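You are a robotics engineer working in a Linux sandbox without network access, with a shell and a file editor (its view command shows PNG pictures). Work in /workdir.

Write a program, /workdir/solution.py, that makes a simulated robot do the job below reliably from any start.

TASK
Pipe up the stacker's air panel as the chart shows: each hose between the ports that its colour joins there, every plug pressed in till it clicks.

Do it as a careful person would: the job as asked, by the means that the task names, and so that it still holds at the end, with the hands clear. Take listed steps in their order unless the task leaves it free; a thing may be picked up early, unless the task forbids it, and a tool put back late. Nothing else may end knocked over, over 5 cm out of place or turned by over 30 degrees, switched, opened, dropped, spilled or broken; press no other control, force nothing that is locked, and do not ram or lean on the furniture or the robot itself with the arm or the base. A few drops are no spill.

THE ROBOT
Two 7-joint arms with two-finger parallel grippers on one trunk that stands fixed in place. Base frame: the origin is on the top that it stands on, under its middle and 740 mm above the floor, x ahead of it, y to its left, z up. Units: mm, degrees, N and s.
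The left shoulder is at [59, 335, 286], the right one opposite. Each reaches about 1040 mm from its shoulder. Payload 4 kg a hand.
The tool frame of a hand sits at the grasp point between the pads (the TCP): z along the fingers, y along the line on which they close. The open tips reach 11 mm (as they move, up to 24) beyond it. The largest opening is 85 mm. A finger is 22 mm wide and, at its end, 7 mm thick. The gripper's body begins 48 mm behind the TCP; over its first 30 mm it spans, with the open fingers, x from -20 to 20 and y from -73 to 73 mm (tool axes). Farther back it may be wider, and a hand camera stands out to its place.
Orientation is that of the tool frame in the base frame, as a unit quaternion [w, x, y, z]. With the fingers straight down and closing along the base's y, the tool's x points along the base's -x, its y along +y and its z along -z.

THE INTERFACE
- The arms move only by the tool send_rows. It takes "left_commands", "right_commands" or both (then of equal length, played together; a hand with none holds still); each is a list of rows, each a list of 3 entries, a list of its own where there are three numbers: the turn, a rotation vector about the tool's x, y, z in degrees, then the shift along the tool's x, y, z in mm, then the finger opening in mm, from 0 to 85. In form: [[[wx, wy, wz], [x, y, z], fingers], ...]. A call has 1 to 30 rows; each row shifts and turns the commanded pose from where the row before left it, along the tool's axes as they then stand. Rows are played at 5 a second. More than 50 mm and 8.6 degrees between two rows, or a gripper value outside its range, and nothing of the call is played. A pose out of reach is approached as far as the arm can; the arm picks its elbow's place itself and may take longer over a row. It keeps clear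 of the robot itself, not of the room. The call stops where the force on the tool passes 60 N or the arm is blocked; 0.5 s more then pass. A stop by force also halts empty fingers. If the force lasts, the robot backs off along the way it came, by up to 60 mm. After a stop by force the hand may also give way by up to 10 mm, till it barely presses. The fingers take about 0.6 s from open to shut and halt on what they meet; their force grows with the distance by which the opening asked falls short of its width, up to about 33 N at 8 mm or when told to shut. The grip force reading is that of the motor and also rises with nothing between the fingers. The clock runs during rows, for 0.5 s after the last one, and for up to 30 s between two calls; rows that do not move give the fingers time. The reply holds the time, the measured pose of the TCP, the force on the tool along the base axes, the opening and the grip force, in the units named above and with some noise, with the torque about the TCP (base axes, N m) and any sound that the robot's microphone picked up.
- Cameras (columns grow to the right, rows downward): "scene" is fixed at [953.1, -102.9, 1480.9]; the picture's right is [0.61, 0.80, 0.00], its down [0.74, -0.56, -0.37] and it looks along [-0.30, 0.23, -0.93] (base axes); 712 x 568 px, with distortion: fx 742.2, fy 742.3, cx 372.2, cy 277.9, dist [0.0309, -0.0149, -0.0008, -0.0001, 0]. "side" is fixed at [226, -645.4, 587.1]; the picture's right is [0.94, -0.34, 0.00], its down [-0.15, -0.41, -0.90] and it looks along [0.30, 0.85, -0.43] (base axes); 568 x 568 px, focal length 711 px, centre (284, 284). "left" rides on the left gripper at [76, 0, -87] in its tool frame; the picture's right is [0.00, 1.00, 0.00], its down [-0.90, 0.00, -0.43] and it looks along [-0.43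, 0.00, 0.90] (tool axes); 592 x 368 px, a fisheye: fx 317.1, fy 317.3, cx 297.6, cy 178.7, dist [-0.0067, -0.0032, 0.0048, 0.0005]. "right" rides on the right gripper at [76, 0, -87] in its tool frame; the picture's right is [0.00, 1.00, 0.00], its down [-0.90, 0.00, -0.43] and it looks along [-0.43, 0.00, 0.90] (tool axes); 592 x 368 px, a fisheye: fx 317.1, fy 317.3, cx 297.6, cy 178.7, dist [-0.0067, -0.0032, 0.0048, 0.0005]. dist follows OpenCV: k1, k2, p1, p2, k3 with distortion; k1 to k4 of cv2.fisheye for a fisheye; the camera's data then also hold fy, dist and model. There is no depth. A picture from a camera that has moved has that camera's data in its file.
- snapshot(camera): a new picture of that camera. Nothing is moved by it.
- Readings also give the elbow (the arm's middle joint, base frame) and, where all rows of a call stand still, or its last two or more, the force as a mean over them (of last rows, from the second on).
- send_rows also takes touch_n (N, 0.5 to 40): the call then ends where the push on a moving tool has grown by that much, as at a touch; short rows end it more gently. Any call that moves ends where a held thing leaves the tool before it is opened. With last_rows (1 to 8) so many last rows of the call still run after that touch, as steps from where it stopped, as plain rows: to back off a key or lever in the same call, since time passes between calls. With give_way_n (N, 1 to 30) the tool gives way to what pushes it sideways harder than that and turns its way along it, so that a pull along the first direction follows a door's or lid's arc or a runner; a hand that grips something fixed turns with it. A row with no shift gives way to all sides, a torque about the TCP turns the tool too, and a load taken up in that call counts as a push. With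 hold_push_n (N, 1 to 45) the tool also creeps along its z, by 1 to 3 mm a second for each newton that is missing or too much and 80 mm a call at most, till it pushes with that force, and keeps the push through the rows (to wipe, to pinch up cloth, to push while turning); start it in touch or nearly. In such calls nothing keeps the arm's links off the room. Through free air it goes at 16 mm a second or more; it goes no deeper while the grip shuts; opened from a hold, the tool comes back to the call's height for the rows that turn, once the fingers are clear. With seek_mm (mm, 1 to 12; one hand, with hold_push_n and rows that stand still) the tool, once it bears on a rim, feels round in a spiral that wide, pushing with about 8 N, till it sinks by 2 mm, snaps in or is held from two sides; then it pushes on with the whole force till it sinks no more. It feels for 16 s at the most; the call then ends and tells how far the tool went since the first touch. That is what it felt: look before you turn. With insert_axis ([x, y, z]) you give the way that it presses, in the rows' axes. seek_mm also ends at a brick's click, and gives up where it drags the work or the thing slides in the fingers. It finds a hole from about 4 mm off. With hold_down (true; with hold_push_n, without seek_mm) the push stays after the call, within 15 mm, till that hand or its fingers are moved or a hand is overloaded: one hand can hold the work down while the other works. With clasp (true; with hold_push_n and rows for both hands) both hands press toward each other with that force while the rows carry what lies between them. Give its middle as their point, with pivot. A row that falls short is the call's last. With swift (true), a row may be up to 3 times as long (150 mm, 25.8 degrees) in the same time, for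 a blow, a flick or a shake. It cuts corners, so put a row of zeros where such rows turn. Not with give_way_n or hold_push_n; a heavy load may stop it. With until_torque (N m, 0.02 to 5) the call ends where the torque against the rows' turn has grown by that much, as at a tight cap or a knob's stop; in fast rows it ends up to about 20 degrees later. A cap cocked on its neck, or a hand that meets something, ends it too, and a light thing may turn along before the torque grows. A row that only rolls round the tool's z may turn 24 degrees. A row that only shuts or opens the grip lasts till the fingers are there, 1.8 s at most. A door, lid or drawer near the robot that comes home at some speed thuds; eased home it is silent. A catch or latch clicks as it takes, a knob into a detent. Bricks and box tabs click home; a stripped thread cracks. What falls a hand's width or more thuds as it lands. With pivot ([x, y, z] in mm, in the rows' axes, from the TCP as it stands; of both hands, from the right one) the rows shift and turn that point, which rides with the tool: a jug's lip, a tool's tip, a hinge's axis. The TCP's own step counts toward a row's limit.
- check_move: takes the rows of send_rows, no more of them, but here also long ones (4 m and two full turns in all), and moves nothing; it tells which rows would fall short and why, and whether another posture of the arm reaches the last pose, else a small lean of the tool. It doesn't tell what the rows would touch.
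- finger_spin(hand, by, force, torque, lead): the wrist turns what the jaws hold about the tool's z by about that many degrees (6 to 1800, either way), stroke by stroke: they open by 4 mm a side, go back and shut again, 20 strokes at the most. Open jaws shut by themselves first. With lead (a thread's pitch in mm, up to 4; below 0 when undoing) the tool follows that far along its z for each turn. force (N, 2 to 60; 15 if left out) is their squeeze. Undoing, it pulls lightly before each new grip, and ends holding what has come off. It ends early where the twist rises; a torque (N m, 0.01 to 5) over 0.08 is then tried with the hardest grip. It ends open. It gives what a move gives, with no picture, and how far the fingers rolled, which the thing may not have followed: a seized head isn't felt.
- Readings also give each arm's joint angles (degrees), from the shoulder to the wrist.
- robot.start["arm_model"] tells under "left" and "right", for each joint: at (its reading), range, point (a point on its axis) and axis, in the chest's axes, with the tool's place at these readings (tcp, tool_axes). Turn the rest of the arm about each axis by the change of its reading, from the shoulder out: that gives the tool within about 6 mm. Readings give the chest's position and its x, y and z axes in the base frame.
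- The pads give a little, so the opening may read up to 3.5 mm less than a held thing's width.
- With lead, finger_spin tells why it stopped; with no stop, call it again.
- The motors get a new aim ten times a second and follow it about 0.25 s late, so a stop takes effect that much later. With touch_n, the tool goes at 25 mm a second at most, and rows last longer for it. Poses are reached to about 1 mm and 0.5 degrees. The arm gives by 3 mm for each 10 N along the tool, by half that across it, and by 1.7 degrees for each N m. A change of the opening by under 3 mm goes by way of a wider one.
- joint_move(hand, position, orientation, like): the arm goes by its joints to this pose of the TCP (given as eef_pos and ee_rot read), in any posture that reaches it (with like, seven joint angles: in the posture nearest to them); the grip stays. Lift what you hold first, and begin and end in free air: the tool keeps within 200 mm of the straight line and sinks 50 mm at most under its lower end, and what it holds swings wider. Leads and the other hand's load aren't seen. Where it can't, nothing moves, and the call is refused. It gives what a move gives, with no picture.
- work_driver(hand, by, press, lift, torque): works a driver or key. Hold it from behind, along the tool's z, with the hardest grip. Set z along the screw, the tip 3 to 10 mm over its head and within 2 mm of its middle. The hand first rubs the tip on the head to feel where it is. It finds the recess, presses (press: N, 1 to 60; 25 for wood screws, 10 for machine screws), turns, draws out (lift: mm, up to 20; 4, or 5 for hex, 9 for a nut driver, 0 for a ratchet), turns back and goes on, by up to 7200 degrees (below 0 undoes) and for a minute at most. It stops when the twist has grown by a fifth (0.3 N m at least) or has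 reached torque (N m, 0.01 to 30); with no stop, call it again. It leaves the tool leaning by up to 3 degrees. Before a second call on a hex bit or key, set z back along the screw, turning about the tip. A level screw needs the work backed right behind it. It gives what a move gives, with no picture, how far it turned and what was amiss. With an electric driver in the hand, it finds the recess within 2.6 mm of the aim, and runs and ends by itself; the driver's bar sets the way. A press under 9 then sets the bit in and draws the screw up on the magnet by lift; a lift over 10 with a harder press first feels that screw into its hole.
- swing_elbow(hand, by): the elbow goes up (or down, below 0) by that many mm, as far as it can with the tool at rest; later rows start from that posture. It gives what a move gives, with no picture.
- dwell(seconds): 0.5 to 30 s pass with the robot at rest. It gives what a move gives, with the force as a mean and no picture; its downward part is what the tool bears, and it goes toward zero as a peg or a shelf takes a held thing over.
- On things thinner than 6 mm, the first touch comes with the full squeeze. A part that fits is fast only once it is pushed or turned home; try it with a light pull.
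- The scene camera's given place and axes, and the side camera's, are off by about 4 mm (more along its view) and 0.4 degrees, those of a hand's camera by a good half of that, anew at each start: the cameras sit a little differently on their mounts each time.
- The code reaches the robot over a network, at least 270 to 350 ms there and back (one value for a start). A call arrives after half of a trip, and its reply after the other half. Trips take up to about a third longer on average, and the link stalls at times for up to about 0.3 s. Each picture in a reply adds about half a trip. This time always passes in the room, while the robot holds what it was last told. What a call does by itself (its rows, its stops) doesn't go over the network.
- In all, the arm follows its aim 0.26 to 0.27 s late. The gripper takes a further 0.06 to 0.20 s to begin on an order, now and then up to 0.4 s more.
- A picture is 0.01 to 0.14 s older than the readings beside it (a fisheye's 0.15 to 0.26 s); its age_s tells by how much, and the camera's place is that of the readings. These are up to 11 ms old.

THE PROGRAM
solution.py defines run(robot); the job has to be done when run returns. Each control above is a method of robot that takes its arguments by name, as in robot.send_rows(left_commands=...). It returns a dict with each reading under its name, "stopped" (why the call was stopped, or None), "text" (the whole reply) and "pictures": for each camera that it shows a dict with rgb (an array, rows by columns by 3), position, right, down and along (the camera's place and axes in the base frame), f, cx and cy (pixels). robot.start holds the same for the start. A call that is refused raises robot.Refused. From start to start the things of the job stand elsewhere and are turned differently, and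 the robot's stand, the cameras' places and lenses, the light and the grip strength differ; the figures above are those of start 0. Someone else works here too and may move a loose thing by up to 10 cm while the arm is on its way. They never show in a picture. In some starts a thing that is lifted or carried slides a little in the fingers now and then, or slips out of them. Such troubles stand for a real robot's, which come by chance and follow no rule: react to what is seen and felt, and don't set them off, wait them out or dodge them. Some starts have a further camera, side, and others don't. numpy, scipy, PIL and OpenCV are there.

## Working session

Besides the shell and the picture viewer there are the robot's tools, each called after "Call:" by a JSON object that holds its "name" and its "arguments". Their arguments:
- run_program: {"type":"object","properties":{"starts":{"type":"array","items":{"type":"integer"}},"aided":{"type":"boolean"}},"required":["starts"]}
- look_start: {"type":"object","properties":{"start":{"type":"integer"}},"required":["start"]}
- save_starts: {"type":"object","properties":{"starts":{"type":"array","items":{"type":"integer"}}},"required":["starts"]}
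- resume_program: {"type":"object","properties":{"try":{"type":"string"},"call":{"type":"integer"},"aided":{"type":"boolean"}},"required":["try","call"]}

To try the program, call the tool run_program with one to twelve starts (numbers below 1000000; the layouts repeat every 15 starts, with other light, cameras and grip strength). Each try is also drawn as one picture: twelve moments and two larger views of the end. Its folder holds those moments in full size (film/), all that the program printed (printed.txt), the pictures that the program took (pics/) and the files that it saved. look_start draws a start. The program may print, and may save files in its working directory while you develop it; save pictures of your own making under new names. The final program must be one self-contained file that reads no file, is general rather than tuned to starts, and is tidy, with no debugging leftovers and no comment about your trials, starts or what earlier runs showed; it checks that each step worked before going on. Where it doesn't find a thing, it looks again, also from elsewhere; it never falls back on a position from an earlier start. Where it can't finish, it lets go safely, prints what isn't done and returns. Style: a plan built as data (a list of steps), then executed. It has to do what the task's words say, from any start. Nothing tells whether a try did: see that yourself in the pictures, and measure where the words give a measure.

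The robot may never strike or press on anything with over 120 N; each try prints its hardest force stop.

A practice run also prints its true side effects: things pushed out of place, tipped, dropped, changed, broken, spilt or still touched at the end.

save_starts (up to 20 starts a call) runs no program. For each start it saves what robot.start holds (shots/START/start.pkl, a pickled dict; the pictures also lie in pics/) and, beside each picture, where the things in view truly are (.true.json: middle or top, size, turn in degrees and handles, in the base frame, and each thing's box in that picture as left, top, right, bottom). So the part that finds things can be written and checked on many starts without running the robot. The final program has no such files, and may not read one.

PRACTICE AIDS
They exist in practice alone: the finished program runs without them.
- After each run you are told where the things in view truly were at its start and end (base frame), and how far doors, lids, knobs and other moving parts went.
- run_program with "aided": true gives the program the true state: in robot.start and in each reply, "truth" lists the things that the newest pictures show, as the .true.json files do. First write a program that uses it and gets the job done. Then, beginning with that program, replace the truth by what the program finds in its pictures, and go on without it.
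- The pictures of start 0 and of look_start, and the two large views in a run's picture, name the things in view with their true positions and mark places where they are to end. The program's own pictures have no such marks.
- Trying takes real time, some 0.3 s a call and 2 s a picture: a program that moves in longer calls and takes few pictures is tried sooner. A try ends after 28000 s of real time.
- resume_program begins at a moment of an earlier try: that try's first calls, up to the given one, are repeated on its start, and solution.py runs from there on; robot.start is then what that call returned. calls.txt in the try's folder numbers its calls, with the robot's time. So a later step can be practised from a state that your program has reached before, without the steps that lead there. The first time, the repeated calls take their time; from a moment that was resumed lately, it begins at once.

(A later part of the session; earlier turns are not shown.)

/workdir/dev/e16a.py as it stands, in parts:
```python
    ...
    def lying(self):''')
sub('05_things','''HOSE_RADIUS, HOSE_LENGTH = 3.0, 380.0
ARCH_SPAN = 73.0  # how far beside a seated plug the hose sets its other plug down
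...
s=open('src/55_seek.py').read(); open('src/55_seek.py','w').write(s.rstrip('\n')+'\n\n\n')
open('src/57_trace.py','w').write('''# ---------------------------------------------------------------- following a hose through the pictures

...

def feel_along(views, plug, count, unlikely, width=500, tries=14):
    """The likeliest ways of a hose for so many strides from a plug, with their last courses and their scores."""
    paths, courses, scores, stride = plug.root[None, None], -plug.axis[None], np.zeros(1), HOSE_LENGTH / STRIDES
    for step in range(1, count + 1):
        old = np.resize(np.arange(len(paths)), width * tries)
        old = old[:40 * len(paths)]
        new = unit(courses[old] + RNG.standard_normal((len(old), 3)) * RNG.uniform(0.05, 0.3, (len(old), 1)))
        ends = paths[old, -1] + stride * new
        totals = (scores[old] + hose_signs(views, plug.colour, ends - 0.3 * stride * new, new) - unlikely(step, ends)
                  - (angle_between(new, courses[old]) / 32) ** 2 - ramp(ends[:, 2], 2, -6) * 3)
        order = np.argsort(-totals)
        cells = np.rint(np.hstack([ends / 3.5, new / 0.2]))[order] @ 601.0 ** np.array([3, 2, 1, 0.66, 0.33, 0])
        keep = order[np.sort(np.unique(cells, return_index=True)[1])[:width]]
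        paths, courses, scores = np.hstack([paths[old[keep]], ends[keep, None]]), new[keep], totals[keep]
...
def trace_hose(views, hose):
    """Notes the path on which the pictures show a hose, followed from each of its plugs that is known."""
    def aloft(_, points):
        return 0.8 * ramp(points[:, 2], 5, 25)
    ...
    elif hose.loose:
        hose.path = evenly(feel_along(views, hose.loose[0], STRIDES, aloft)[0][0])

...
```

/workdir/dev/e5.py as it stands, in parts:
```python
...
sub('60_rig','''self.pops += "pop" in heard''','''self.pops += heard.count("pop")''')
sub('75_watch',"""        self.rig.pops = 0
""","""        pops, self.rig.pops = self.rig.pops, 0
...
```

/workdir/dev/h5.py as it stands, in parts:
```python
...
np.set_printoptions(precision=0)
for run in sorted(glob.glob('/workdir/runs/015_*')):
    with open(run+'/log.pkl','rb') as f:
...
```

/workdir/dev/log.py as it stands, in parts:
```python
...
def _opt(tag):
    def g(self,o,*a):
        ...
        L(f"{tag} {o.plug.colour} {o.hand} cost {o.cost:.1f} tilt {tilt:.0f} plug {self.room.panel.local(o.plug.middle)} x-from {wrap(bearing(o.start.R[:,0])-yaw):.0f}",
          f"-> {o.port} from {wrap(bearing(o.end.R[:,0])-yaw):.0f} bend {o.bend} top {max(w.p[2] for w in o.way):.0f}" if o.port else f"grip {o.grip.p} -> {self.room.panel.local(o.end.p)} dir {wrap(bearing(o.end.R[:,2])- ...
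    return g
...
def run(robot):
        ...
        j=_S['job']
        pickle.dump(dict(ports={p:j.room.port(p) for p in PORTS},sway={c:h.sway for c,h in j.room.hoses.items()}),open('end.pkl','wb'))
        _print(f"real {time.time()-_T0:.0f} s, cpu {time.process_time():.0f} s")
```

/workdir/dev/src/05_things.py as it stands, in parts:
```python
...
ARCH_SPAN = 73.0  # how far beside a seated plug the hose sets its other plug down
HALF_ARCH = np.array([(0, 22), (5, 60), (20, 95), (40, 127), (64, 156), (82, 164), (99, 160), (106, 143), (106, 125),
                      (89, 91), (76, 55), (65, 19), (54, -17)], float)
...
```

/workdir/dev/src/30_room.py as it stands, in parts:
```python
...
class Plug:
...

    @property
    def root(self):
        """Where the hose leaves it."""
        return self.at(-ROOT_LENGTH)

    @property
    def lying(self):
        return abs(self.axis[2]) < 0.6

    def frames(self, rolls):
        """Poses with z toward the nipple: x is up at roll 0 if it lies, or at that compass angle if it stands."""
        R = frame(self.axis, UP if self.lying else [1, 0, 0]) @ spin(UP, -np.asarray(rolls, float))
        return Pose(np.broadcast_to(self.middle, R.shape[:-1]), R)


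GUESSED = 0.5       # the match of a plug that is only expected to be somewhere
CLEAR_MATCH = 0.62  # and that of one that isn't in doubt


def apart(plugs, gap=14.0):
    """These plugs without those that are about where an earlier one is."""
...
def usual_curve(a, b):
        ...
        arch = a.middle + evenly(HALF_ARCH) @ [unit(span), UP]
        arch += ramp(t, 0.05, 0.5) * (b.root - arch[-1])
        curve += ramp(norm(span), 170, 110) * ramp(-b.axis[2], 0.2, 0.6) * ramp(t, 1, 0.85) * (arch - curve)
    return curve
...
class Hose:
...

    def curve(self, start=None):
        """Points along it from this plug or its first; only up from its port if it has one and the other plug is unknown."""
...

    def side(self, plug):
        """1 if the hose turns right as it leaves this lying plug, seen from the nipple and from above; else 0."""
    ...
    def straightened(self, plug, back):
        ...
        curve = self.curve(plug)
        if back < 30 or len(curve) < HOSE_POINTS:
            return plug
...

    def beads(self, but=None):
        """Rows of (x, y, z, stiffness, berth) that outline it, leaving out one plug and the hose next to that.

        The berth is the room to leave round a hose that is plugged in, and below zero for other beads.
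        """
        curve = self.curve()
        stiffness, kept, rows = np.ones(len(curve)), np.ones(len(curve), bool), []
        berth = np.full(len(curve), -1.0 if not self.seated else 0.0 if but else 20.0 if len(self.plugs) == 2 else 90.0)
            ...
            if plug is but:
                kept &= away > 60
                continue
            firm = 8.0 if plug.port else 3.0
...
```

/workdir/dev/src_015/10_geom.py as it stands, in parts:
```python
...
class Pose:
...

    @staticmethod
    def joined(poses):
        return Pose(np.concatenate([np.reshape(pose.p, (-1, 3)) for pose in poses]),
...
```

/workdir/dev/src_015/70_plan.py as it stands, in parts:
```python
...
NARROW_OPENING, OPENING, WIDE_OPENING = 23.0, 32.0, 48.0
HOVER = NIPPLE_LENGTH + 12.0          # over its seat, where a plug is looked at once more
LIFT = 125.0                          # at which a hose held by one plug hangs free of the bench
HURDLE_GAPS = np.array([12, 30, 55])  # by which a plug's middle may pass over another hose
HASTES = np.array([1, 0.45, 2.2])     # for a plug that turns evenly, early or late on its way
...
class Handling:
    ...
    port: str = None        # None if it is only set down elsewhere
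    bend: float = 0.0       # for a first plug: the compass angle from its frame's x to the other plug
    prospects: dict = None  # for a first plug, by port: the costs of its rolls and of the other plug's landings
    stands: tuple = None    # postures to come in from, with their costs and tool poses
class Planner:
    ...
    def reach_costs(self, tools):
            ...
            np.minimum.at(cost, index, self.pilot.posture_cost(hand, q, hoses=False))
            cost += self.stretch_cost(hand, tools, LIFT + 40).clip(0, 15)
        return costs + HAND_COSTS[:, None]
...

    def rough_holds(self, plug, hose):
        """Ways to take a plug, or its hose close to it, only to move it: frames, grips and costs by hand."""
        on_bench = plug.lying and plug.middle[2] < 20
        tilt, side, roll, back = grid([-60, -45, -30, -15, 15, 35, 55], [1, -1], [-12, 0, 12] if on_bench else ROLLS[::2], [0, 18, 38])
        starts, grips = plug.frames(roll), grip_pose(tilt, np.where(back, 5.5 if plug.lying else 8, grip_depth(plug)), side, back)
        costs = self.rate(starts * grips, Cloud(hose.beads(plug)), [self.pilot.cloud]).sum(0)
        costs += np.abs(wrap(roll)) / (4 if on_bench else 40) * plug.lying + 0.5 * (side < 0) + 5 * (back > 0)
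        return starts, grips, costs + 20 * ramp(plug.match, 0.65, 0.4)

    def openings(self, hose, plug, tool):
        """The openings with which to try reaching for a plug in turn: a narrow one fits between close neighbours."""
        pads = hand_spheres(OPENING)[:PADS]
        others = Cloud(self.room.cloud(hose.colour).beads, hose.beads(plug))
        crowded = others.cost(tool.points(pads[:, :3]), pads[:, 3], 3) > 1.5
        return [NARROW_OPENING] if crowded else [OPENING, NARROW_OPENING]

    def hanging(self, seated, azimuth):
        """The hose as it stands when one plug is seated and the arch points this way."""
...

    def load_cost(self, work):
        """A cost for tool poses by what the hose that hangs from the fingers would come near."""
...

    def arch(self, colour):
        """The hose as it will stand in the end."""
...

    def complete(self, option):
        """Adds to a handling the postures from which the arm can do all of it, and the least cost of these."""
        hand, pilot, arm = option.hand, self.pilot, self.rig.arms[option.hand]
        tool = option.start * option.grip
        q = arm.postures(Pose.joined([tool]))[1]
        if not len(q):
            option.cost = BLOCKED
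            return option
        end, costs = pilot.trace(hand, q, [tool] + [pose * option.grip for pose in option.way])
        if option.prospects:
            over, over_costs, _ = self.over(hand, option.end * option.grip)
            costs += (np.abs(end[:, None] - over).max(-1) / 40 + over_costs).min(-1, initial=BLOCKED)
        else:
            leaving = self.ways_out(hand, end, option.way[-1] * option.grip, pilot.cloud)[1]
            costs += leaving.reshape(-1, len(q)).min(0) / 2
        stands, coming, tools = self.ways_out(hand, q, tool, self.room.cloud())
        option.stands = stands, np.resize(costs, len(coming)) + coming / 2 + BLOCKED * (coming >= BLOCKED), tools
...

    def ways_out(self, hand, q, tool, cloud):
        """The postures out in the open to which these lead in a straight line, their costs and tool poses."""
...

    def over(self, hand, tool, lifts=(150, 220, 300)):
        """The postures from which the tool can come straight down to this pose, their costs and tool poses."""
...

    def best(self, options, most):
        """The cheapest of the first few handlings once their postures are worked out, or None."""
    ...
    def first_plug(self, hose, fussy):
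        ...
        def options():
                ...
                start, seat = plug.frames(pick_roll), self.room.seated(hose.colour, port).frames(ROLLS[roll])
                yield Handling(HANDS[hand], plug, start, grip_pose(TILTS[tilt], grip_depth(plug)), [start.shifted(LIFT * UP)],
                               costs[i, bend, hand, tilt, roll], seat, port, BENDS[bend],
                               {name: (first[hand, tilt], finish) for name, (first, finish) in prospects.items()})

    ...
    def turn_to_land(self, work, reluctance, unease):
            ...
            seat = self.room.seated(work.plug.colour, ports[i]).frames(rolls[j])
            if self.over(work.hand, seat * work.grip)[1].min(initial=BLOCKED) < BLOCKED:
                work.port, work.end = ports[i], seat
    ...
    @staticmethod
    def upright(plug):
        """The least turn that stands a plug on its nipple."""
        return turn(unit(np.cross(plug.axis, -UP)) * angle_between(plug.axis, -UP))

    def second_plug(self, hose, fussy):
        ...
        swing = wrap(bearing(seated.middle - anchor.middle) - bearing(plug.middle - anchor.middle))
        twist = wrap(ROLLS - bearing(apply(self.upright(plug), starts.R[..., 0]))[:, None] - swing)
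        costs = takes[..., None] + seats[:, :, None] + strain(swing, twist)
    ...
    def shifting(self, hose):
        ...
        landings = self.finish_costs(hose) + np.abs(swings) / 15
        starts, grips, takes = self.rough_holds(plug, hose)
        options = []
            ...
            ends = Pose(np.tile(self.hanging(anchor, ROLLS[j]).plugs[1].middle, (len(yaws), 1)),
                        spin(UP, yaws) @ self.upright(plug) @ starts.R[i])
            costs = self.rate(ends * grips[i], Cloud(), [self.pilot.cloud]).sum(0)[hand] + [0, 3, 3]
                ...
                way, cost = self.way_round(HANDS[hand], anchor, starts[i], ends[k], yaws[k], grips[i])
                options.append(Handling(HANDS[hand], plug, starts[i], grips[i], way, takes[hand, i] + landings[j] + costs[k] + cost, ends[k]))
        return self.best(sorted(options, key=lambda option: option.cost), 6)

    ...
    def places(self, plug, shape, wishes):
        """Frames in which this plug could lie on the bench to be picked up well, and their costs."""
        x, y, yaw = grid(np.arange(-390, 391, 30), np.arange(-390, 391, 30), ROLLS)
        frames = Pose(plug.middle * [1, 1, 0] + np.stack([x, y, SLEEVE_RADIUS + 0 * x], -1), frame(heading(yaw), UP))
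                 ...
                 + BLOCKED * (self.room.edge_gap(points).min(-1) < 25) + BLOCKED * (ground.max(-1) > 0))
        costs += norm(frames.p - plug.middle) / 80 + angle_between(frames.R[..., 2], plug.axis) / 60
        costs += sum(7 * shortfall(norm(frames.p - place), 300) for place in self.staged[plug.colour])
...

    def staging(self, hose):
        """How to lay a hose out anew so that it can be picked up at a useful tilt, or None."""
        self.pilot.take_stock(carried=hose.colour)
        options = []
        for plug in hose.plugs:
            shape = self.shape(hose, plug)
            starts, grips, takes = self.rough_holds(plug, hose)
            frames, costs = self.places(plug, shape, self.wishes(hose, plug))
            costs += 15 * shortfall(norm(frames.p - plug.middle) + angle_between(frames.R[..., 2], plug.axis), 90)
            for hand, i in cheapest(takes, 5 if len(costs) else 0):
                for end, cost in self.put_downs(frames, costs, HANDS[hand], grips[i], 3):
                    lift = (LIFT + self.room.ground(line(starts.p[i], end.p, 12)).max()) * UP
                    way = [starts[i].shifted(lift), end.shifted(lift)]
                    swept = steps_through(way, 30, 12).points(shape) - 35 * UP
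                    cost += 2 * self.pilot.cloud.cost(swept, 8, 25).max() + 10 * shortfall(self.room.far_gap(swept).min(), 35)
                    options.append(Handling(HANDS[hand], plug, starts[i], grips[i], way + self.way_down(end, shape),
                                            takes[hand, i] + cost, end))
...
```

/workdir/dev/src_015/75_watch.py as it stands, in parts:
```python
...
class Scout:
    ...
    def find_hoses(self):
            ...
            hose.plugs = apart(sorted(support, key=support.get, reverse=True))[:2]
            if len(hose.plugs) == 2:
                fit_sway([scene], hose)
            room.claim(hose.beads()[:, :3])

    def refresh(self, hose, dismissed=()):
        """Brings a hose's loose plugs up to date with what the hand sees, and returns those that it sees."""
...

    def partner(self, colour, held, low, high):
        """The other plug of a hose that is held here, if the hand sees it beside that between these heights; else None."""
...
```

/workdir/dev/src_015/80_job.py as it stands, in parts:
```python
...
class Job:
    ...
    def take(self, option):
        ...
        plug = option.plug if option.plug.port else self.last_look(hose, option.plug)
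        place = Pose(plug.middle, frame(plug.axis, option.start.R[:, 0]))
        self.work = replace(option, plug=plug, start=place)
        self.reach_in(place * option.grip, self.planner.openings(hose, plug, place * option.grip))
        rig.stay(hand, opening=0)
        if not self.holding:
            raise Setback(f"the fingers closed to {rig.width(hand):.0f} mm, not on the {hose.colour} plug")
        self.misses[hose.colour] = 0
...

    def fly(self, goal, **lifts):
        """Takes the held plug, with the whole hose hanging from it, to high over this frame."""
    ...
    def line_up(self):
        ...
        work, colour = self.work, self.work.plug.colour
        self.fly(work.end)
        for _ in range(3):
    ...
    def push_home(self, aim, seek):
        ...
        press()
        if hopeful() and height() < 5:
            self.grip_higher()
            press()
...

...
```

```bash
cd /workdir/dev; export OMP_NUM_THREADS=1 OPENBLAS_NUM_THREADS=1; cat > e16b.py <<'EOF'
from ed1 import *
between('05_things','HALF_ARCH =','HANGS =','''HALF_ARCH = np.array([(0, 22), (5, 54), (15, 85), (30, 114), (50, 141), (72, 165), (84, 172), (95, 166), (98, 150), (95, 135),
                      (88, 104), (80, 72), (76, 40), (75, -14)], float)
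''')
sub('30_room','''        arch += ramp(t, 0.05, 0.5) * (b.root - arch[-1])
''','''        off = b.root - arch[-1]
        arch += t ** 2 * off * [1, 1, 0] + off[2] * (ramp(t, 0.05, 0.5) * UP - 0.9 * np.sin(np.pi * t) ** 2 * unit(span))
''')
EOF
python e16b.py; python tr2.py | tail -8 &
cat > tr3.py <<'EOF'
from t32 import *
E=[]; ims=[]
for run in sorted(glob.glob('/workdir/runs/015_*'))+sorted(glob.glob('/workdir/runs/013_start3[6-9]')):
    run=os.path.basename(run); V=load(run,lambda d:d['n']<45)
    k=next(i for i,v in enumerate(V) if 'find_hoses' in v.who); sc=V[k]; room=room_of(V[k+1]); 
    sp=find_panel(V[0]); sc.mount.correction=sc.given.inverse()*room.panel*sp.inverse()*sc.given
    im=cv2.resize(sc.raw,None,fx=2,fy=2,interpolation=cv2.INTER_CUBIC); out=[]; bad=0
    for col,hose in room.hoses.items():
        H=[t for t in sc.truth if t['name']==col+' air hose']
        if not H or not hose.plugs: out.append(col[:3]+' -'); continue
        u=hose.curve(); trace_hose([sc]+V[k-3:k],hose); c=hose.curve()
        e=norm(c.mean(0)-H[0]['centre']); out.append(f"{col[:3]}{len(hose.plugs)} {norm(u.mean(0)-H[0]['centre']) if len(u) else -1:.0f}>{e:.0f} s{hose.side(hose.plugs[0])}{hose.side(hose.plugs[-1])}")
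        for p in sc.project(c): cv2.circle(im,tuple(int(2*a+1) for a in p),1,(255,0,255),-1)
        if e>7:
            x,y=(2*sc.project(np.array(H[0]['centre'],float))).astype(int); ims.append((im,x,y,run[-2:]+col))
    print(run[-2:],' | '.join(out))
if ims: save('m1',mont([cv2.putText(np.pad(im,((140,140),(140,140),(0,0)))[y:y+280,x:x+280].copy(),t,(4,14),0,.5,(255,0,255),1) for im,x,y,t in ims[:12]],4))
EOF
python tr3.py; wait
```

```text
48
plug [ 75.   0. -36.] [  -6.    1. -100.]
[[ 0. -1. -1. -1.  1.  3.  0. -0.  3.  5.  5.  1.]
 [ 0.  0.  0. -0.  0. -0. -1. -2.  0.  2.  1.  0.]
 [ 0.  1.  1.  1.  1. -2.  3.  3.  2.  1.  0.  0.]]
[[  0.   4.  14.  28.  47.  71.  95.  95.  91.  85.  80.  76.]
 [  0.   0.   0.  -0.  -0.  -0.  -1.  -2.   0.   1.   0.  -0.]
 [ 22.  54.  85. 113. 139. 161. 169. 137. 105.  74.  42.  10.]]
60 blu2 4>3 s01 | gre2 4>8 s10 | yel2 4>2 s10 | red2 4>3 s10 | bla2 5>3 s01
61 blu2 5>4 s01 | gre2 4>3 s10 | yel2 6>4 s10 | red2 4>2 s01 | bla2 6>3 s10
62 blu2 5>3 s01 | gre2 6>3 s10 | yel2 5>1 s10 | red2 4>4 s10 | bla2 5>2 s10
63 blu2 10>3 s10 | gre2 4>3 s01 | yel2 4>4 s01 | red2 6>3 s10 | bla2 6>3 s10
64 blu2 8>7 s01 | gre2 5>5 s01 | yel2 5>4 s10 | red2 3>4 s01 | bla2 8>3 s10
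65 blu2 4>2 s10 | gre2 5>9 s10 | yel2 5>2 s01 | red2 6>2 s01 | bla2 6>2 s10
67 blu2 5>5 s01 | gre2 4>6 s10 | yel2 3>2 s10 | red2 5>3 s01 | bla2 4>2 s10
68 blu2 5>3 s01 | gre2 5>4 s10 | yel2 3>3 s01 | red2 6>3 s10 | bla2 5>2 s01
70 blu1 -1>88 s00 | gre1 -1>89 s00 | yel2 5>4 s10 | red2 5>3 s01 | bla2 4>2 s01
71 blu2 10>8 s10 | gre2 12>9 s10 | yel2 5>2 s10 | red2 4>2 s01 | bla2 5>1 s10
72 blu2 8>7 s01 | gre2 5>5 s10 | yel2 6>3 s10 | red2 4>3 s01 | bla2 3>1 s01
74 blu2 4>12 s10 | gre2 1>2 s01 | yel2 3>3 s10 | red2 6>7 s10 | bla2 9>9 s01
36 blu2 5>3 s01 | gre2 6>6 s10 | yel2 4>4 s01 | red2 4>2 s10 | bla2 4>3 s01
39 blu2 7>5 s10 | gre2 8>4 s10 | yel1 -1>6 s11 | red2 3>2 s10 | bla2 4>2 s01
```

View /workdir/dev/m1.png

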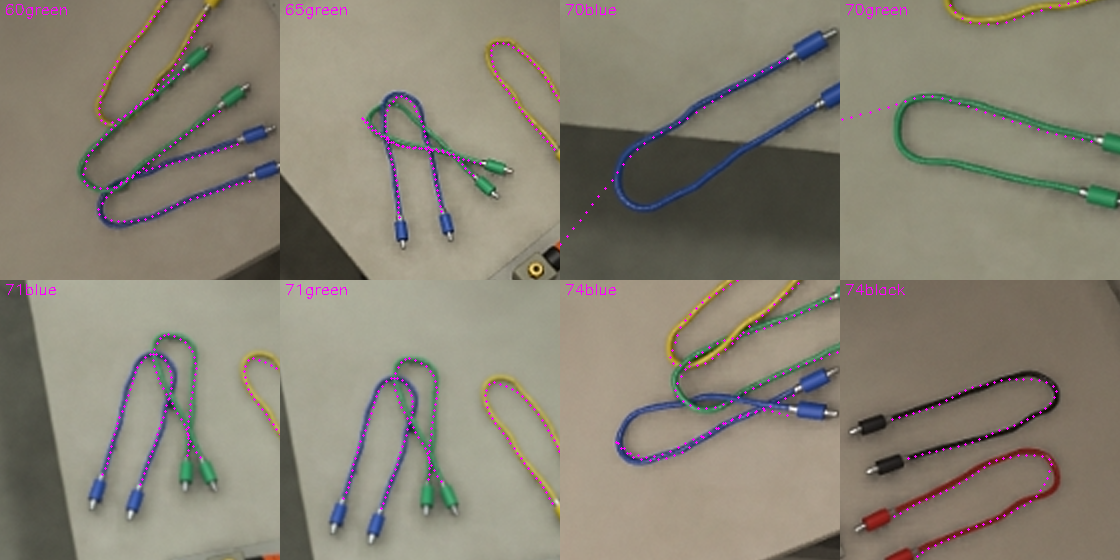

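```bash
cd /workdir/dev; export OMP_NUM_THREADS=1 OPENBLAS_NUM_THREADS=1; cat > e16c.py <<'EOF'
from ed1 import *
sub('57_trace','''def feel_along(views, plug, count, unlikely, width=500, tries=14):''','''def feel_along(views, plug, count, unlikely, flat):''')
sub('57_trace','''        old = np.resize(np.arange(len(paths)), width * tries)
        old = old[:40 * len(paths)]
        new = unit(courses[old] + RNG.standard_normal((len(old), 3)) * RNG.uniform(0.05, 0.3, (len(old), 1)))
''','''        old = np.resize(np.arange(len(paths)), 7000)
        bends = RNG.standard_normal((len(old), 3)) * RNG.uniform(0.05, 0.4, (len(old), 1)) * [1, 1, 0.3 if flat else 1]
        new = unit(courses[old] + bends)
''')
sub('57_trace','''- (angle_between(new, courses[old]) / 32) ** 2 - ramp(ends[:, 2], 2, -6) * 3)''','''- (angle_between(new, courses[old]) / 42) ** 2 - 3 * ramp(ends[:, 2], 2, -6) - 0.8 * flat * ramp(ends[:, 2], 5, 25))''')
sub('57_trace','[:width]]','[:500]]')
between('57_trace','    def aloft','        gaps =','''    if len(hose.plugs) == 2:
        usual = evenly(usual_curve(*hose.plugs), STRIDES + 1)
        (near, forth, gains), (far, back, more) = (feel_along(views, plug, way[1:STRIDES // 2 + 1], 0.8, not hose.seated)
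                                                   for plug, way in zip(hose.plugs, [usual, usual[::-1]]))
''')
sub('57_trace','feel_along(views, hose.loose[0], STRIDES, aloft)','feel_along(views, hose.loose[0], np.zeros((STRIDES, 3)), 0, True)')
sub('57_trace','''def feel_along(views, plug, count, unlikely, flat):
    """The likeliest ways of a hose for so many strides from a plug, with their last courses and their scores."""''','''def feel_along(views, plug, usual, trust, flat):
    """The likeliest ways of a hose from a plug, a stride for each of its usual places, with their last courses and scores."""''')
sub('57_trace','for step in range(1, count + 1):','for place in usual:')
sub('57_trace','- unlikely(step, ends)','\n                  - trust * ramp(norm(ends - place), 0, 110) ** 1.5')
sub('57_trace','new, new) \n','new, new)\n')
sub('57_trace','''** 1.5
                  - (angle_between(new, courses[old]) / 42) ** 2 - 3''','''** 1.5 - (angle_between(new, courses[old]) / 42) ** 2
                  - 3''')

# ---- planner
sub('70_plan','''LIFT = 125.0                          # at which a hose held by one plug hangs free of the bench
''','''LIFT = 165.0                          # at which a hose hangs free of the panel from a plug that is held nipple down
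BACKS = (0, 18, 45, 75, 105)          # how far behind a plug its hose may be held to move it
''')
sub('70_plan','''HOVER = NIPPLE_LENGTH + 12.0          # over its seat, where a plug is looked at once more''','''HOVER = NIPPLE_LENGTH + 12.0          # over its seat, where a plug is held before it is pressed in''')
sub('70_plan','''    bend: float = 0.0       # for a first plug: the compass angle from its frame's x to the other plug
''','''    bend: float = None      # for a hose that is to hang free: the compass angle from the frame's x to the other plug
    back: float = 0.0       # how far behind the plug its hose is held
''')
between('70_plan','    def rough_holds','    def openings','''    def rough_holds(self, plug, hose):
        """Ways to take a plug, or its hose behind it, only to move it: frames, grips, how far behind, and costs by hand."""
        found = []
        for back in BACKS if hose.traced else BACKS[:2]:
            straight = hose.straightened(plug, back)
            low = straight.lying and straight.at(-back)[2] < 20
            tilt, side, roll = grid([-60, -45, -30, -15, 15, 35, 55], [1, -1], [-12, 0, 12] if low else ROLLS[::2])
            depth = grip_depth(plug) if not back else 5.5 if low else 10
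            starts, grips = straight.frames(roll), grip_pose(tilt, np.full(len(tilt), depth), side, back)
            costs = self.rate(starts * grips, Cloud(hose.beads(plug, back)), [self.pilot.cloud]).sum(0)
            costs += np.abs(wrap(roll)) / (4 if low else 40) * straight.lying + 0.5 * (side < 0) + 4 * (back > 0) + back / 20
            found.append((starts, grips, np.full(len(tilt), back), costs + 20 * ramp(plug.match, 0.65, 0.4)))
        starts, grips, backs, costs = zip(*found)
        return Pose.joined(starts), Pose.joined(grips), np.concatenate(backs), np.concatenate(costs, 1)

''')
between('70_plan','    def openings','    def hanging','''    def openings(self, work):
        """The openings with which to try reaching for a plug in turn: a narrow one fits between close neighbours."""
        pads, hose = hand_spheres(OPENING)[:PADS], self.room.hoses[work.plug.colour]
        others = Cloud(self.room.cloud(hose.colour).beads, hose.beads(work.plug, work.back))
        crowded = others.cost((work.start * work.grip).points(pads[:, :3]), pads[:, 3], 3) > 1.5
        return [NARROW_OPENING] if crowded else [OPENING, NARROW_OPENING]

''')
between('70_plan','    def load_cost','    def arch(','''    def sweep_cost(self, points):
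        """The cost of what a hose that hangs through these points comes near, other than the bench and the panel."""
        return 2 * shortfall(self.room.far_gap(points).min(-1).clip(-30) - 10, 50) + 2 * self.pilot.cloud.cost(points, 12, 35).clip(0, 3)

    def load_cost(self, work):
        """A cost for tool poses by the hose that hangs from the fingers: what it comes near, and whether it drapes over the hand."""
        room, plug_frame = self.room, work.grip.inverse()

        def cost(tools):
            frames = tools * plug_frame
            points = hang(frames, work.bend)
            in_tool = (points[..., 3:, :] - tools.p[..., None, :]) @ tools.R
            draped = ramp((in_tool @ HAND_HULL[:, :3].T + HAND_HULL[:, 3]).max(-1).min(-1), 10, -25)
            upset = ramp(frames.R[..., 2, 0], -0.1, -0.7) + ramp(frames.R[..., 2, 2], 0.3, 0.9)
            dragged = shortfall(room.bench_gap(points).min(-1).clip(-25), 25)
            overboard = ramp(room.edge_gap(points).mean(-1), 60, -30)
            return self.sweep_cost(points) + dragged + 2 * draped + upset + 0.6 * overboard + 0.15 * ramp(frames.p[..., 2], 250, 600)

        return cost

    def hoists(self, work, place, laying):
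        """Frames at which a hose hangs just free of the bench, to lift it to from this frame or to lay it down from; with costs."""
        share, inward, more = grid([0, 0.35, 0.7, 1], [0, 70, 140], [0, 60])
        tipped = turn(share[:, None] * turn_of(self.upright(place.R[:, 2]))) @ place.R
        drop = hang(Pose(0 * tipped[..., 0], tipped), work.bend)[:, -1]
        shift = inward[:, None] * unit((self.rig.arms[work.hand].shoulder - place.p) * [1, 1, 0])
        if laying:
            shift = 0.6 * shift + place.R @ [0, -np.sign(work.bend) * (HAIRPIN_WIDTH + 7), 30] - drop
        tops = Pose((place.p + shift) * [1, 1, 0] + (22 + more - drop[:, 2])[:, None] * UP, tipped)
        way = Pose.joined([place.toward(tops[i], [0.25, 0.5, 0.75, 1]) for i in range(len(share))])
        tools, spheres = way * work.grip, hand_spheres(16)
        costs = (self.hard_cost(tools, 16) + self.stretch_cost(work.hand, tools, 0) + snag_cost(self.pilot.cloud.clearance(tools))
                 + self.pilot.cloud.cost(tools.points(spheres[:, :3]), spheres[:, 3], 14))
        swept = hang(way, work.bend)
        costs += 3 * self.sweep_cost(np.where(swept[..., 2:] > 25, swept, way.p[:, None] + 25 * UP))
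        costs = costs.reshape(len(share), -1).max(1) + 6 * self.load_cost(work)(tops * work.grip)
        return tops, costs + inward / (15 if laying else 45) + more / 60 + (2 if laying else 0.5) * share

''')
sub('70_plan','cost += self.stretch_cost(hand, tools, LIFT + 40).clip(0, 15)','cost += self.stretch_cost(hand, tools).clip(0, 15)')
between('70_plan','    def complete','        else:\n            leaving','''    def complete(self, option):
        """Adds to a handling the postures from which the arm can do all of it, and the least cost of these."""
        hand, pilot, arm = option.hand, self.pilot, self.rig.arms[option.hand]
        tool = option.start * option.grip
        q = arm.postures(Pose.joined([tool]))[1]
        if not len(q):
            option.cost = BLOCKED
            return option
        if option.bend is not None:
            option.way, costs = self.lift_off(option, q)
''')
between('70_plan','        else:\n            leaving','        stands, coming','''        else:
            end, costs = pilot.trace(hand, q, [tool] + [pose * option.grip for pose in option.way])
            leaving = self.ways_out(hand, end, option.way[-1] * option.grip, pilot.cloud)[1]
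            costs += leaving.reshape(-1, len(q)).min(0) / 2
''')
sub('70_plan','''    def ways_out(self''','''    def lift_off(self, work, q):
        """The best way up for a hose that is to be flown elsewhere, and the costs of it and of the flight from each of these postures."""
        arrivals, arrival_costs, _ = self.over(work)
        tops, costs = self.hoists(work, work.start, False)
        ways = [([], np.full(len(q), BLOCKED))]
        for i, in cheapest(costs, 6):
            way = [work.start.shifted(20 * UP), tops[i]]
            end, strains = self.pilot.trace(work.hand, q, [pose * work.grip for pose in [work.start, *way]])
            flights = (np.abs(end[:, None] - arrivals).max(-1) / 40 + arrival_costs).min(-1, initial=BLOCKED)
            ways.append((way, costs[i] + strains + flights))
        return min(ways, key=lambda found: found[1].min())

    def ways_out(self''')
between('70_plan','    def over(self','    def best(','''    def over(self, work, end=None):
        """The postures from which a hanging hose can come straight down to its end or this one, their costs and tool poses."""
        end = end or work.end
        q = self.rig.arms[work.hand].postures(Pose.joined([end * work.grip]))[1]
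        if work.port:
            tops = end.shifted(np.array([[150], [220], [300], [370]]) * UP)
            costs = np.array([6, 0, 0, 0]) + 4 * self.load_cost(work)(tops * work.grip)
        else:
            tops, costs = self.hoists(work, end, True)
        found = [(q[:0], np.zeros(0), (tops * work.grip)[:0])]
        for i, in cheapest(costs, 5 if len(q) else 0):
            postures, strains = self.pilot.trace(work.hand, q, [end * work.grip, tops[i] * work.grip])
            found.append((postures, strains + costs[i], Pose.joined([tops[i] * work.grip] * len(q))))
        postures, costs, tools = zip(*found)
        return np.concatenate(postures), np.concatenate(costs), Pose.joined(tools)

''')
sub('70_plan','''grip_pose(TILTS[tilt], grip_depth(plug)), [start.shifted(LIFT * UP)],
                               costs[i, bend, hand, tilt, roll], seat, port, BENDS[bend],
                               {name: (first[hand, tilt], finish) for name, (first, finish) in prospects.items()})''','''grip_pose(TILTS[tilt], grip_depth(plug)), [],
                               costs[i, bend, hand, tilt, roll], seat, port, BENDS[bend],
                               prospects={name: (first[hand, tilt], finish) for name, (first, finish) in prospects.items()})''')
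sub('70_plan','self.over(work.hand, seat * work.grip)[1]','self.over(work, seat)[1]')
sub('70_plan','''    def upright(plug):
        """The least turn that stands a plug on its nipple."""
        return turn(unit(np.cross(plug.axis, -UP)) * angle_between(plug.axis, -UP))''','''    def upright(axis):
        """The least turn that stands a plug with this axis on its nipple."""
        return turn(unit(np.cross(axis, -UP)) * angle_between(axis, -UP))''')
sub('70_plan','apply(self.upright(plug), starts','apply(self.upright(plug.axis), starts')
sub('70_plan','starts, grips, takes = self.rough_holds(plug, hose)','starts, grips, backs, takes = self.rough_holds(plug, hose)',2)
sub('70_plan','self.upright(plug) @ starts.R[i]','self.upright(starts.R[i, :, 2]) @ starts.R[i]')
sub('70_plan','''options.append(Handling(HANDS[hand], plug, starts[i], grips[i], way, takes[hand, i] + landings[j] + costs[k] + cost, ends[k]))''','''options.append(Handling(HANDS[hand], plug, starts[i], grips[i], way, takes[hand, i] + landings[j] + costs[k] + cost,
                                        ends[k], back=backs[i]))''')
between('70_plan','''    @staticmethod
    def shape(''','        x, y, yaw = grid(np.arange(-390','''    def wishes(self, hose, side):
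        """The best ways to pick up a hose that is laid by a plug from which it turns to this side.

        Each is the hand, the tool's pose in that plug's frame and the cost of the rest.
        """
        costs = self.seating_costs(self.outlook(hose)).min((0, 4))[..., :PICK_TILTS]
        places = [Pose(plug.middle, np.eye(3)) for plug in Hose.laid(hose.colour, Pose(0 * UP, np.eye(3)), side).plugs]
        wishes = [(HANDS[hand], places[end] * grip_pose(TILTS[tilt], 7.0), costs[side ^ end, hand, tilt] + 3 * end)
                  for end, hand, tilt in np.ndindex(costs.shape)]
        wishes.sort(key=lambda wish: wish[2])
        return [wish for wish in wishes[:6] if wish[2] < wishes[0][2] + 20]

    def places(self, plug, hose, side):
        """Frames in which this plug could lie on the bench for its hose to be picked up well, and their costs."""
        place, wishes = level_pose(0, 0, 0) * Pose(SLEEVE_RADIUS * UP, frame([1, 0, 0], UP)), self.wishes(hose, side)
        laid = Hose.laid(hose.colour, place, side)
        shape = place.local(np.concatenate([laid.curve()[::3]] + [end.at(np.array([22, -12])) for end in laid.plugs]))
''')
sub('70_plan','level_pose(0, 0, 0) * Pose(SLEEVE_RADIUS * UP, frame([1, 0, 0], UP))','Pose(SLEEVE_RADIUS * UP, frame([1, 0, 0], UP))')
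sub('70_plan','''costs += norm(frames.p - plug.middle) / 80 + angle_between(frames.R[..., 2], plug.axis) / 60''','''costs += norm(frames.p - plug.middle) / 130 + angle_between(frames.R[..., 2], plug.axis) / 80''')
between('70_plan','''    @staticmethod
    def way_down''',None,'''    def staging(self, hose):
        """How to lay a hose out anew so that it can be picked up at a useful tilt, or None."""
        self.pilot.take_stock(carried=hose.colour)
        options = []
        for plug in hose.plugs:
            starts, grips, backs, takes = self.rough_holds(plug, hose)
            frames, costs = self.places(plug, hose, hose.side(plug))
            costs += 15 * shortfall(norm(frames.p - plug.middle) + angle_between(frames.R[..., 2], plug.axis), 90)
            for hand, i in cheapest(takes, 6 if len(costs) else 0):
                options += [Handling(HANDS[hand], plug, starts[i], grips[i], [], takes[hand, i] + cost, end,
                                     bend=BENDS[hose.side(plug)], back=backs[i])
                            for end, cost in self.put_downs(frames, costs, HANDS[hand], grips[i], 9)[::3]]
        return self.best(sorted(options, key=lambda option: option.cost), 10)


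''')

# ---- room
between('30_room','    def curve(self, start','    def side(','''    @property
    def traced(self):
        """The path from its first plug, moved along with the plugs; None if these have moved too far from it."""
        shares = np.linspace(1, 0, HOSE_POINTS)[:, None] ** 3
        for path in () if self.path is None or not self.loose + self.seated[1:] else (self.path, self.path[::-1]):
            moves = [plug.root - end for plug, end in zip(self.plugs, path[[0, -1]])]
            if norm(np.array(moves)).max() < 16:
                return path + sum(move * share for move, share in zip(moves, [shares, shares[::-1]]))
        return None

    def curve(self, start=None):
        """Points along it from this plug or its first; only up from its port if it has one and the other plug is unknown."""
        curve = self.traced
        if curve is None and len(self.plugs) == 2:
            curve = usual_curve(*self.plugs)
        elif curve is None:
            curve = self.seated[0].at(-np.arange(22, 180, 8)) if self.seated else np.zeros((0, 3))
        return curve[::-1] if start in self.plugs[1:] else curve

''')
sub('70_plan','BACKS if hose.traced else BACKS[:2]','BACKS[:2] if hose.traced is None else BACKS')
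sub('30_room','''    def beads(self, but=None):
        """Rows of (x, y, z, stiffness, berth) that outline it, leaving out one plug and the hose next to that.
''','''    def beads(self, but=None, back=0):
        """Rows of (x, y, z, stiffness, berth) that outline it, leaving out one plug and the hose round a place that far behind it.
''')
sub('30_room','''        curve = self.curve()
        stiffness''','''        curve = self.curve(but)
        stiffness''')
sub('30_room','''                kept &= away > 60
''','''                kept &= ROOT_LENGTH + np.arange(len(curve)) * HOSE_LENGTH / HOSE_POINTS > 60 + back
''')

# ---- scout
sub('75_watch','''            if len(hose.plugs) == 2:
                fit_sway([scene], hose)
''','''            trace_hose(self.views + [scene], hose)
''')
sub('75_watch','''                if not hose.seated:
                    self.room.claim(hose.beads()[:, :3])
                return
''','''                return self.follow(hose)
''')
sub('75_watch','''    def partner(self''','''    def follow(self, hose):
        """Traces a hose whose plugs are known, with more looks at one that is plugged in and doesn't stand as usual."""
        scene = self.scene()
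        trace_hose(self.views[-4:] + [scene], hose)
        if not hose.seated:
            self.room.claim(hose.beads()[:, :3])
        elif hose.loose[0].axis[2] > -0.8 or norm(hose.curve() - usual_curve(*hose.plugs)).max() > 30:
            for _ in range(2):
                with contextlib.suppress(Unreachable):
                    self.look_anew(hose.curve().mean(0), [340, 400], [40, 60, 80], self.views[-3:])
                trace_hose(self.views[-5:] + [scene], hose)

    def partner(self''')

# ---- job
sub('80_job','''        place = Pose(plug.middle, frame(plug.axis, option.start.R[:, 0]))
        self.work = replace(option, plug=plug, start=place)
        self.reach_in(place * option.grip, self.planner.openings(hose, plug, place * option.grip))
''','''        if option.back > ROOT_LENGTH:
            trace_hose(self.scout.views[-6:], hose)
        straight = hose.straightened(plug, option.back)
        if norm(straight.at(-option.back) - option.start.points([0, 0, -option.back])) > 25:
            raise Setback(f"the {hose.colour} hose isn't where it was")
        place = Pose(straight.middle, frame(straight.axis, option.start.R[:, 0]))
        self.work = replace(option, plug=plug, start=place)
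        self.reach_in(place * option.grip, self.planner.openings(self.work))
''')
sub('30_room','if back < 30 or','if back < ROOT_LENGTH or')
between('80_job','    def fly(','        if not self.holding:\n            raise Setback(f"the {self.work.plug.colour} plug left','''    def fly(self):
        """Takes the held plug, with the whole hose hanging from it, to high over where it is to end."""
        self.pilot.take_stock(self.hand, self.work.plug.colour)
        self.pilot.travel(self.hand, *self.planner.over(self.work), self.planner.load_cost(self.work))
''')
sub('80_job','self.fly(work.end)','self.fly()',3)
sub('80_job','''        hose.sway = np.zeros((2, 3))
''','''        hose.path = None
''')
between('80_job','''        if hose.seated:
            hose.plugs = hose.seated + [Plug(hose.colour, end.p''','        self.let_go(WIDE','''        if hose.seated:
            hose.plugs, hose.path = hose.seated + [Plug(hose.colour, end.p, end.R[:, 2], GUESSED)], None
        elif end is not self.work.start:
            lying = Pose(end.p * [1, 1, 0] + SLEEVE_RADIUS * UP, frame(end.R[:, 2] * [1, 1, 0], UP))
            hose.plugs, hose.path = Hose.laid(hose.colour, lying, int(self.work.bend > 0)).plugs, None
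            self.planner.staged[hose.colour].append(end.p)
''')
sub('80_job','''        self.carry(*move.way, mm=12)
        self.set_down(move.end)
''','''        self.carry(*move.way, mm=12)
        if move.bend is not None:
            self.fly()
            self.carry(move.end.shifted(14 * UP), mm=12)
        self.set_down(move.end)
''')
sub('80_job','fit_sway([self.scout.look(), self.scout.scene()], hose)','trace_hose([self.scout.look(), self.scout.scene()], hose)')
between('80_job','        self.rig.move(self.hand, self.rig.pose(self.hand).shifted(max(0, 170','    def recover','''        self.rig.move(self.hand, self.rig.pose(self.hand).shifted(max(0, LIFT + 45 - self.held.p[2]) * UP), mm=15)
        self.pilot.take_stock(carried=hose.colour)
        places = self.planner.places(work.plug, hose, int(work.bend > 0))
        for end, _ in self.planner.put_downs(*places, self.hand, work.grip, 30)[::3]:
            work.end, work.port = end, None
            with contextlib.suppress(Unreachable):
                self.fly()
                self.carry(end.shifted(14 * UP), mm=12)
                return self.set_down(end)

''')
sub('80_job','''        if hopeful() and height() < 5:
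''','''        if hopeful() and -5 < height() < 5 and norm((self.held.p - aim.p)[:2]) < 5:
''')
EOF
python e16c.py; sed -i 's/sway={c:h.sway for/sway={c:h.path for/; s/top {max(w.p\[2\] for w in o.way):.0f}"/top {max(w.p[2] for w in o.way):.0f} {angle_between(o.way[-1].R[:,2],-UP):.0f}deg"/; s/f"grip {o.grip.p} ->/f"grip {o.grip.p} back {o.back} top {o.way[-1].p-o.start.p} ->/' log.py; python tr3.py | tail -7; cat t24.py; cat fake.py | head -60
```

```text
68 blu2 5>3 s01 | gre2 5>3 s10 | yel2 3>2 s01 | red2 6>3 s10 | bla2 5>2 s01
70 blu1 -1>5 s00 | gre1 -1>8 s00 | yel2 5>5 s10 | red2 5>2 s01 | bla2 4>3 s01
71 blu2 10>8 s10 | gre2 12>9 s10 | yel2 5>3 s10 | red2 4>2 s01 | bla2 5>1 s10
72 blu2 8>7 s01 | gre2 5>5 s10 | yel2 6>3 s10 | red2 4>4 s01 | bla2 3>1 s01
74 blu2 4>1 s01 | gre2 1>2 s01 | yel2 3>3 s10 | red2 6>6 s10 | bla2 9>9 s01
36 blu2 5>3 s01 | gre2 6>6 s10 | yel2 4>3 s01 | red2 4>1 s10 | bla2 4>3 s01
39 blu2 7>4 s10 | gre2 8>4 s10 | yel1 -1>5 s11 | red2 3>2 s10 | bla2 4>2 s01
from t10 import *
import fake
s=int(sys.argv[1]); f,rig,room,pilot,pl,ch=setup(s)
known = [room.panel.points([(x, y, 0) for x in PANEL_BLOCKS[0, :2] for y in PANEL_BLOCKS[0, 2:4]]),room.chart.points([[-CHART_HALF_WIDTH, 0, 0], [CHART_HALF_WIDTH, 0, 0]])]
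room.claim(np.concatenate(known + [hose.curve() for hose in room.hoses.values()]))
job=Job(f); job.rig,job.room,job.pilot,job.planner=rig,room,pilot,pl; sc=job.scout=Scout(rig,room,pilot); sc.surveyed=set(HANDS); pilot.park('right')
def ref(h,*a):
    for p in h.loose: p.match=1; p.flat=True
    return h.loose
sc.refresh=sc.locate=ref; sc.look=sc.scene=lambda:None; sc.gaping=lambda *a:False
seq=[None,None,1,60,1,1,1,1,1,1,1,1,1,1,1,1,1,1,1,1]
def hang(c,p,*a):
    k=seq.pop(0) if seq else 1
    return k and Plug(c,p*[1,1,0]+80*heading(bearing(job.held.R[:,0])+job.work.bend+3)+(28+k)*UP,-UP,1.)
sc.hanging=sc.partner=hang
job.last_look=lambda h,e:e
import lib; lib.fit_sway=lambda *a:0
fails=[int(x) for x in sys.argv[2]]; sr=f.send_rows
def send(**k):
    r=sr(**k); r['heard']=''
    if k.get('hold_push_n')==22 and not (fails and fails.pop(0)): r['heard']='snap'
    return r
f.send_rows=send
for n in ('lay_down','put_back','set_down','press_in','line_up','grip_higher','stand_aside','press_again'):
    def w(n=n,g=getattr(job,n)):
        def h(*a): t=time.time(); r=g(*a); print('  ',n,job.hand,room.panel.local(rig.pose(job.hand).p).round(),'%.0fs'%(time.time()-t)); return r
        return h
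    setattr(job,n,w())
sp=pl.second_plug; once=[1]
pl.second_plug=lambda h,fussy: None if once and once.pop() else sp(h,fussy)
pl.pauses={'black':('D','red')}
print(execute(job,[Step(c,job.fit,(c[:-1],int(c[-1])),6) for c in sys.argv[3:]]),f.t)
for p in room.hoses['red'].seated: p.tugged=True
print(execute(job,[Step('again',job.fit,('red',2),6)]),room.hoses['red'].fitted); job.clear_hands()
# kinematic stand-in for the robot, to try the planning offline
from lib import *
class Fake:
    class Refused(Exception): pass
    def __init__(s,k):
        s.start=start(k); s.now=dict(s.start); s.t=0
        chest=Pose(np.array(s.start['chest position']),np.array(s.start['chest axes']).T)
        s.arms={h:Arm(s.start['arm_model'][h],chest) for h in HANDS}
    def _set(s,h,q):
        T=s.arms[h].chain(q)[2]; x,y,z,w=Rotation.from_matrix(T.R).as_quat()
        s.now={**s.now,h+'_joint angles':list(q),h+'_eef_pos':list(T.p),h+'_ee_rot':[w,x,y,z],'time':s.t,'stopped':None}; return s.now
    def joint_move(s,hand,position,orientation,like):
        s.t+=1.3+np.abs(np.array(like)-s.now[hand+'_joint angles']).max()/19; return s._set(hand,np.array(like))
    def send_rows(s,**k):
        h='left' if 'left_commands' in k else 'right'; q=np.array(s.now[h+'_joint angles']); T=s.arms[h].chain(q)[2]
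        for w,d,g in k[h+'_commands']:
            T=T*Pose(np.array(d,float),turn(w)); q,ok=s.arms[h].follow(q,T); s.t+=.2
            if not ok or s.arms[h].margin(q)<0: print('      !! short',q)
        s.t+=.9; s.now={**s.now,h+'_grip_width':g if g>0 else 16}
        return s._set(h,q)
    def snapshot(s,camera): return {'pictures':{camera:s.start['pictures'][camera]}}
```

```bash
cd /workdir/dev; export OMP_NUM_THREADS=1 OPENBLAS_NUM_THREADS=1; cat > t70.py <<'EOF'
from t10 import *
import fake, lib
def go(s,verbose=False):
    f,rig,room,pilot,pl,ch=setup(s)
    known = [room.panel.points([(x, y, 0) for x in PANEL_BLOCKS[0, :2] for y in PANEL_BLOCKS[0, 2:4]]),room.chart.points([[-CHART_HALF_WIDTH, 0, 0], [CHART_HALF_WIDTH, 0, 0]])]
    room.claim(np.concatenate(known + [hose.curve() for hose in room.hoses.values()]))
    job=Job(f); job.rig,job.room,job.pilot,job.planner=rig,room,pilot,pl; sc=job.scout=Scout(rig,room,pilot); sc.surveyed=set(HANDS); pilot.park('right')
    def ref(h,*a):
        for p in h.loose: p.match=1; p.flat=True
        h.path=usual_curve(*h.plugs)
        return h.loose
    sc.refresh=sc.locate=ref; sc.look=sc.scene=lambda:None; sc.gaping=lambda *a:False
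    sc.hanging=sc.partner=lambda c,p,*a:Plug(c,p*[1,1,0]+80*heading(bearing(job.held.R[:,0])+job.work.bend)+29*UP,-UP,1.)
    job.last_look=lambda h,e:e
    lib.trace_hose=lambda *a:0
    sr,jm=f.send_rows,f.joint_move; out=[]; worst={}
    def send(**k):
        r=sr(**k); r['heard']=''
        if k.get('hold_push_n')==22: r['heard']='snap'
        return r
    def jmove(**k):
        if job.holding:
            h=k['hand']; tools=rig.arms[h].chain(line(rig.joints(h),k['like'],20))[2]; fr=tools*job.work.grip.inverse(); P=hang(fr,job.work.bend)
            it=(P[...,3:,:]-tools.p[...,None,:])@tools.R
            for n,v in dict(b=room.bench_gap(P).min(),c=room.far_gap(P).min(),h=pilot.cloud.tree.query(P.reshape(-1,3))[0].min(),d=(it@HAND_HULL[:,:3].T+HAND_HULL[:,3]).max(-1).min()).items(): worst[n]=min(worst.get(n,99),v)
        return jm(**k)
    f.send_rows=send; f.joint_move=jmove
    def note(tag):
        w=job.work; out.append(f"{w.plug.colour[:3]}{tag}{w.hand[0]}"+(f" b{w.back}" if w.back else '')+f" {w.cost:.0f}"+(f" T{angle_between(w.way[-1].R[:,2],-UP):.0f}" if worst else '')+''.join(f' {n}{v:.0f}!' for n,v in worst.items() if v<dict(b=5,c=25,h=20,d=0)[n])); worst.clear()
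    for n,tag in (('set_down','S'),('press_in','+')):
        def w(tag=tag,g=getattr(job,n)):
            def h(*a): note(tag); return g(*a)
            return h
        setattr(job,n,w())
    t=time.time(); turns=pl.order()
    und=execute(job,[Step(c,job.fit,(c,n),3) for c,n in turns])
    print(s,f'cpu {time.time()-t:.0f} sim {f.t:.0f}',und,' | '.join(out),flush=True)
for s in sys.argv[1:]: go(int(s))
EOF
(timeout 560 python t70.py 0 7 2 > o1.txt 2>&1 &  timeout 560 python t70.py 10 14 12 > o2.txt 2>&1; wait); cat o1.txt o2.txt | tail -30
```

```text
0 cpu 215 sim 527 [] blaSl 42 T59 | bla+l 20 T0 | redSl 32 T59 | red+l 15 T27 | red+l 12 | bla+l 17 | yel+l 11 T0 | yel+l 2 | gre+l 18 T59 | gre+l 15 | blu+l 9 T27 | blu+l 2
7 cpu 232 sim 564 [] blaSl 22 T59 | bla+l 15 T90 d-55! | redSl 15 T59 | red+l 19 T59 h14! d-59! | red+l 6 | bla+l 11 | yel+r 11 T90 | yel+l 3 | gre+r 22 T59 | gre+l 18 | blu+l 9 T27 | blu+l 4
10 cpu 219 sim 546 [] blaSl 22 T27 b-7! | bla+l 16 T90 | redSl 31 T59 | red+l 15 T59 | red+l 13 | bla+l 13 | yel+r 11 T90 c-30! | yel+l 3 | gre+l 19 T90 | gre+l 16 | blu+l 12 T0 | blu+l 5
14 cpu 133 sim 412 [] gre+l 11 T27 | gre+l 2 | yel+l 23 T59 | yel+l 16 | blu+l 12 T27 | blu+l 2 | blaSl 7 T59 | bla+l 9 T27 | bla+l 3 | red+l 16 T0 | red+l 7
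      !! short [ 89.34  29.36  78.73 102.39 175.52 -46.24 -46.3 ]
12 cpu 194 sim 578 [] blaSl 21 T59 | bla+l 12 T90 | redSl 27 T59 | red+l 14 T59 | red+l 13 | bla+l 13 | yel+r 11 T90 | yel+l 3 | gre+l 18 T59 | gre+l 16 | blu+l 10 T27 d-59! | blu+l 5
```

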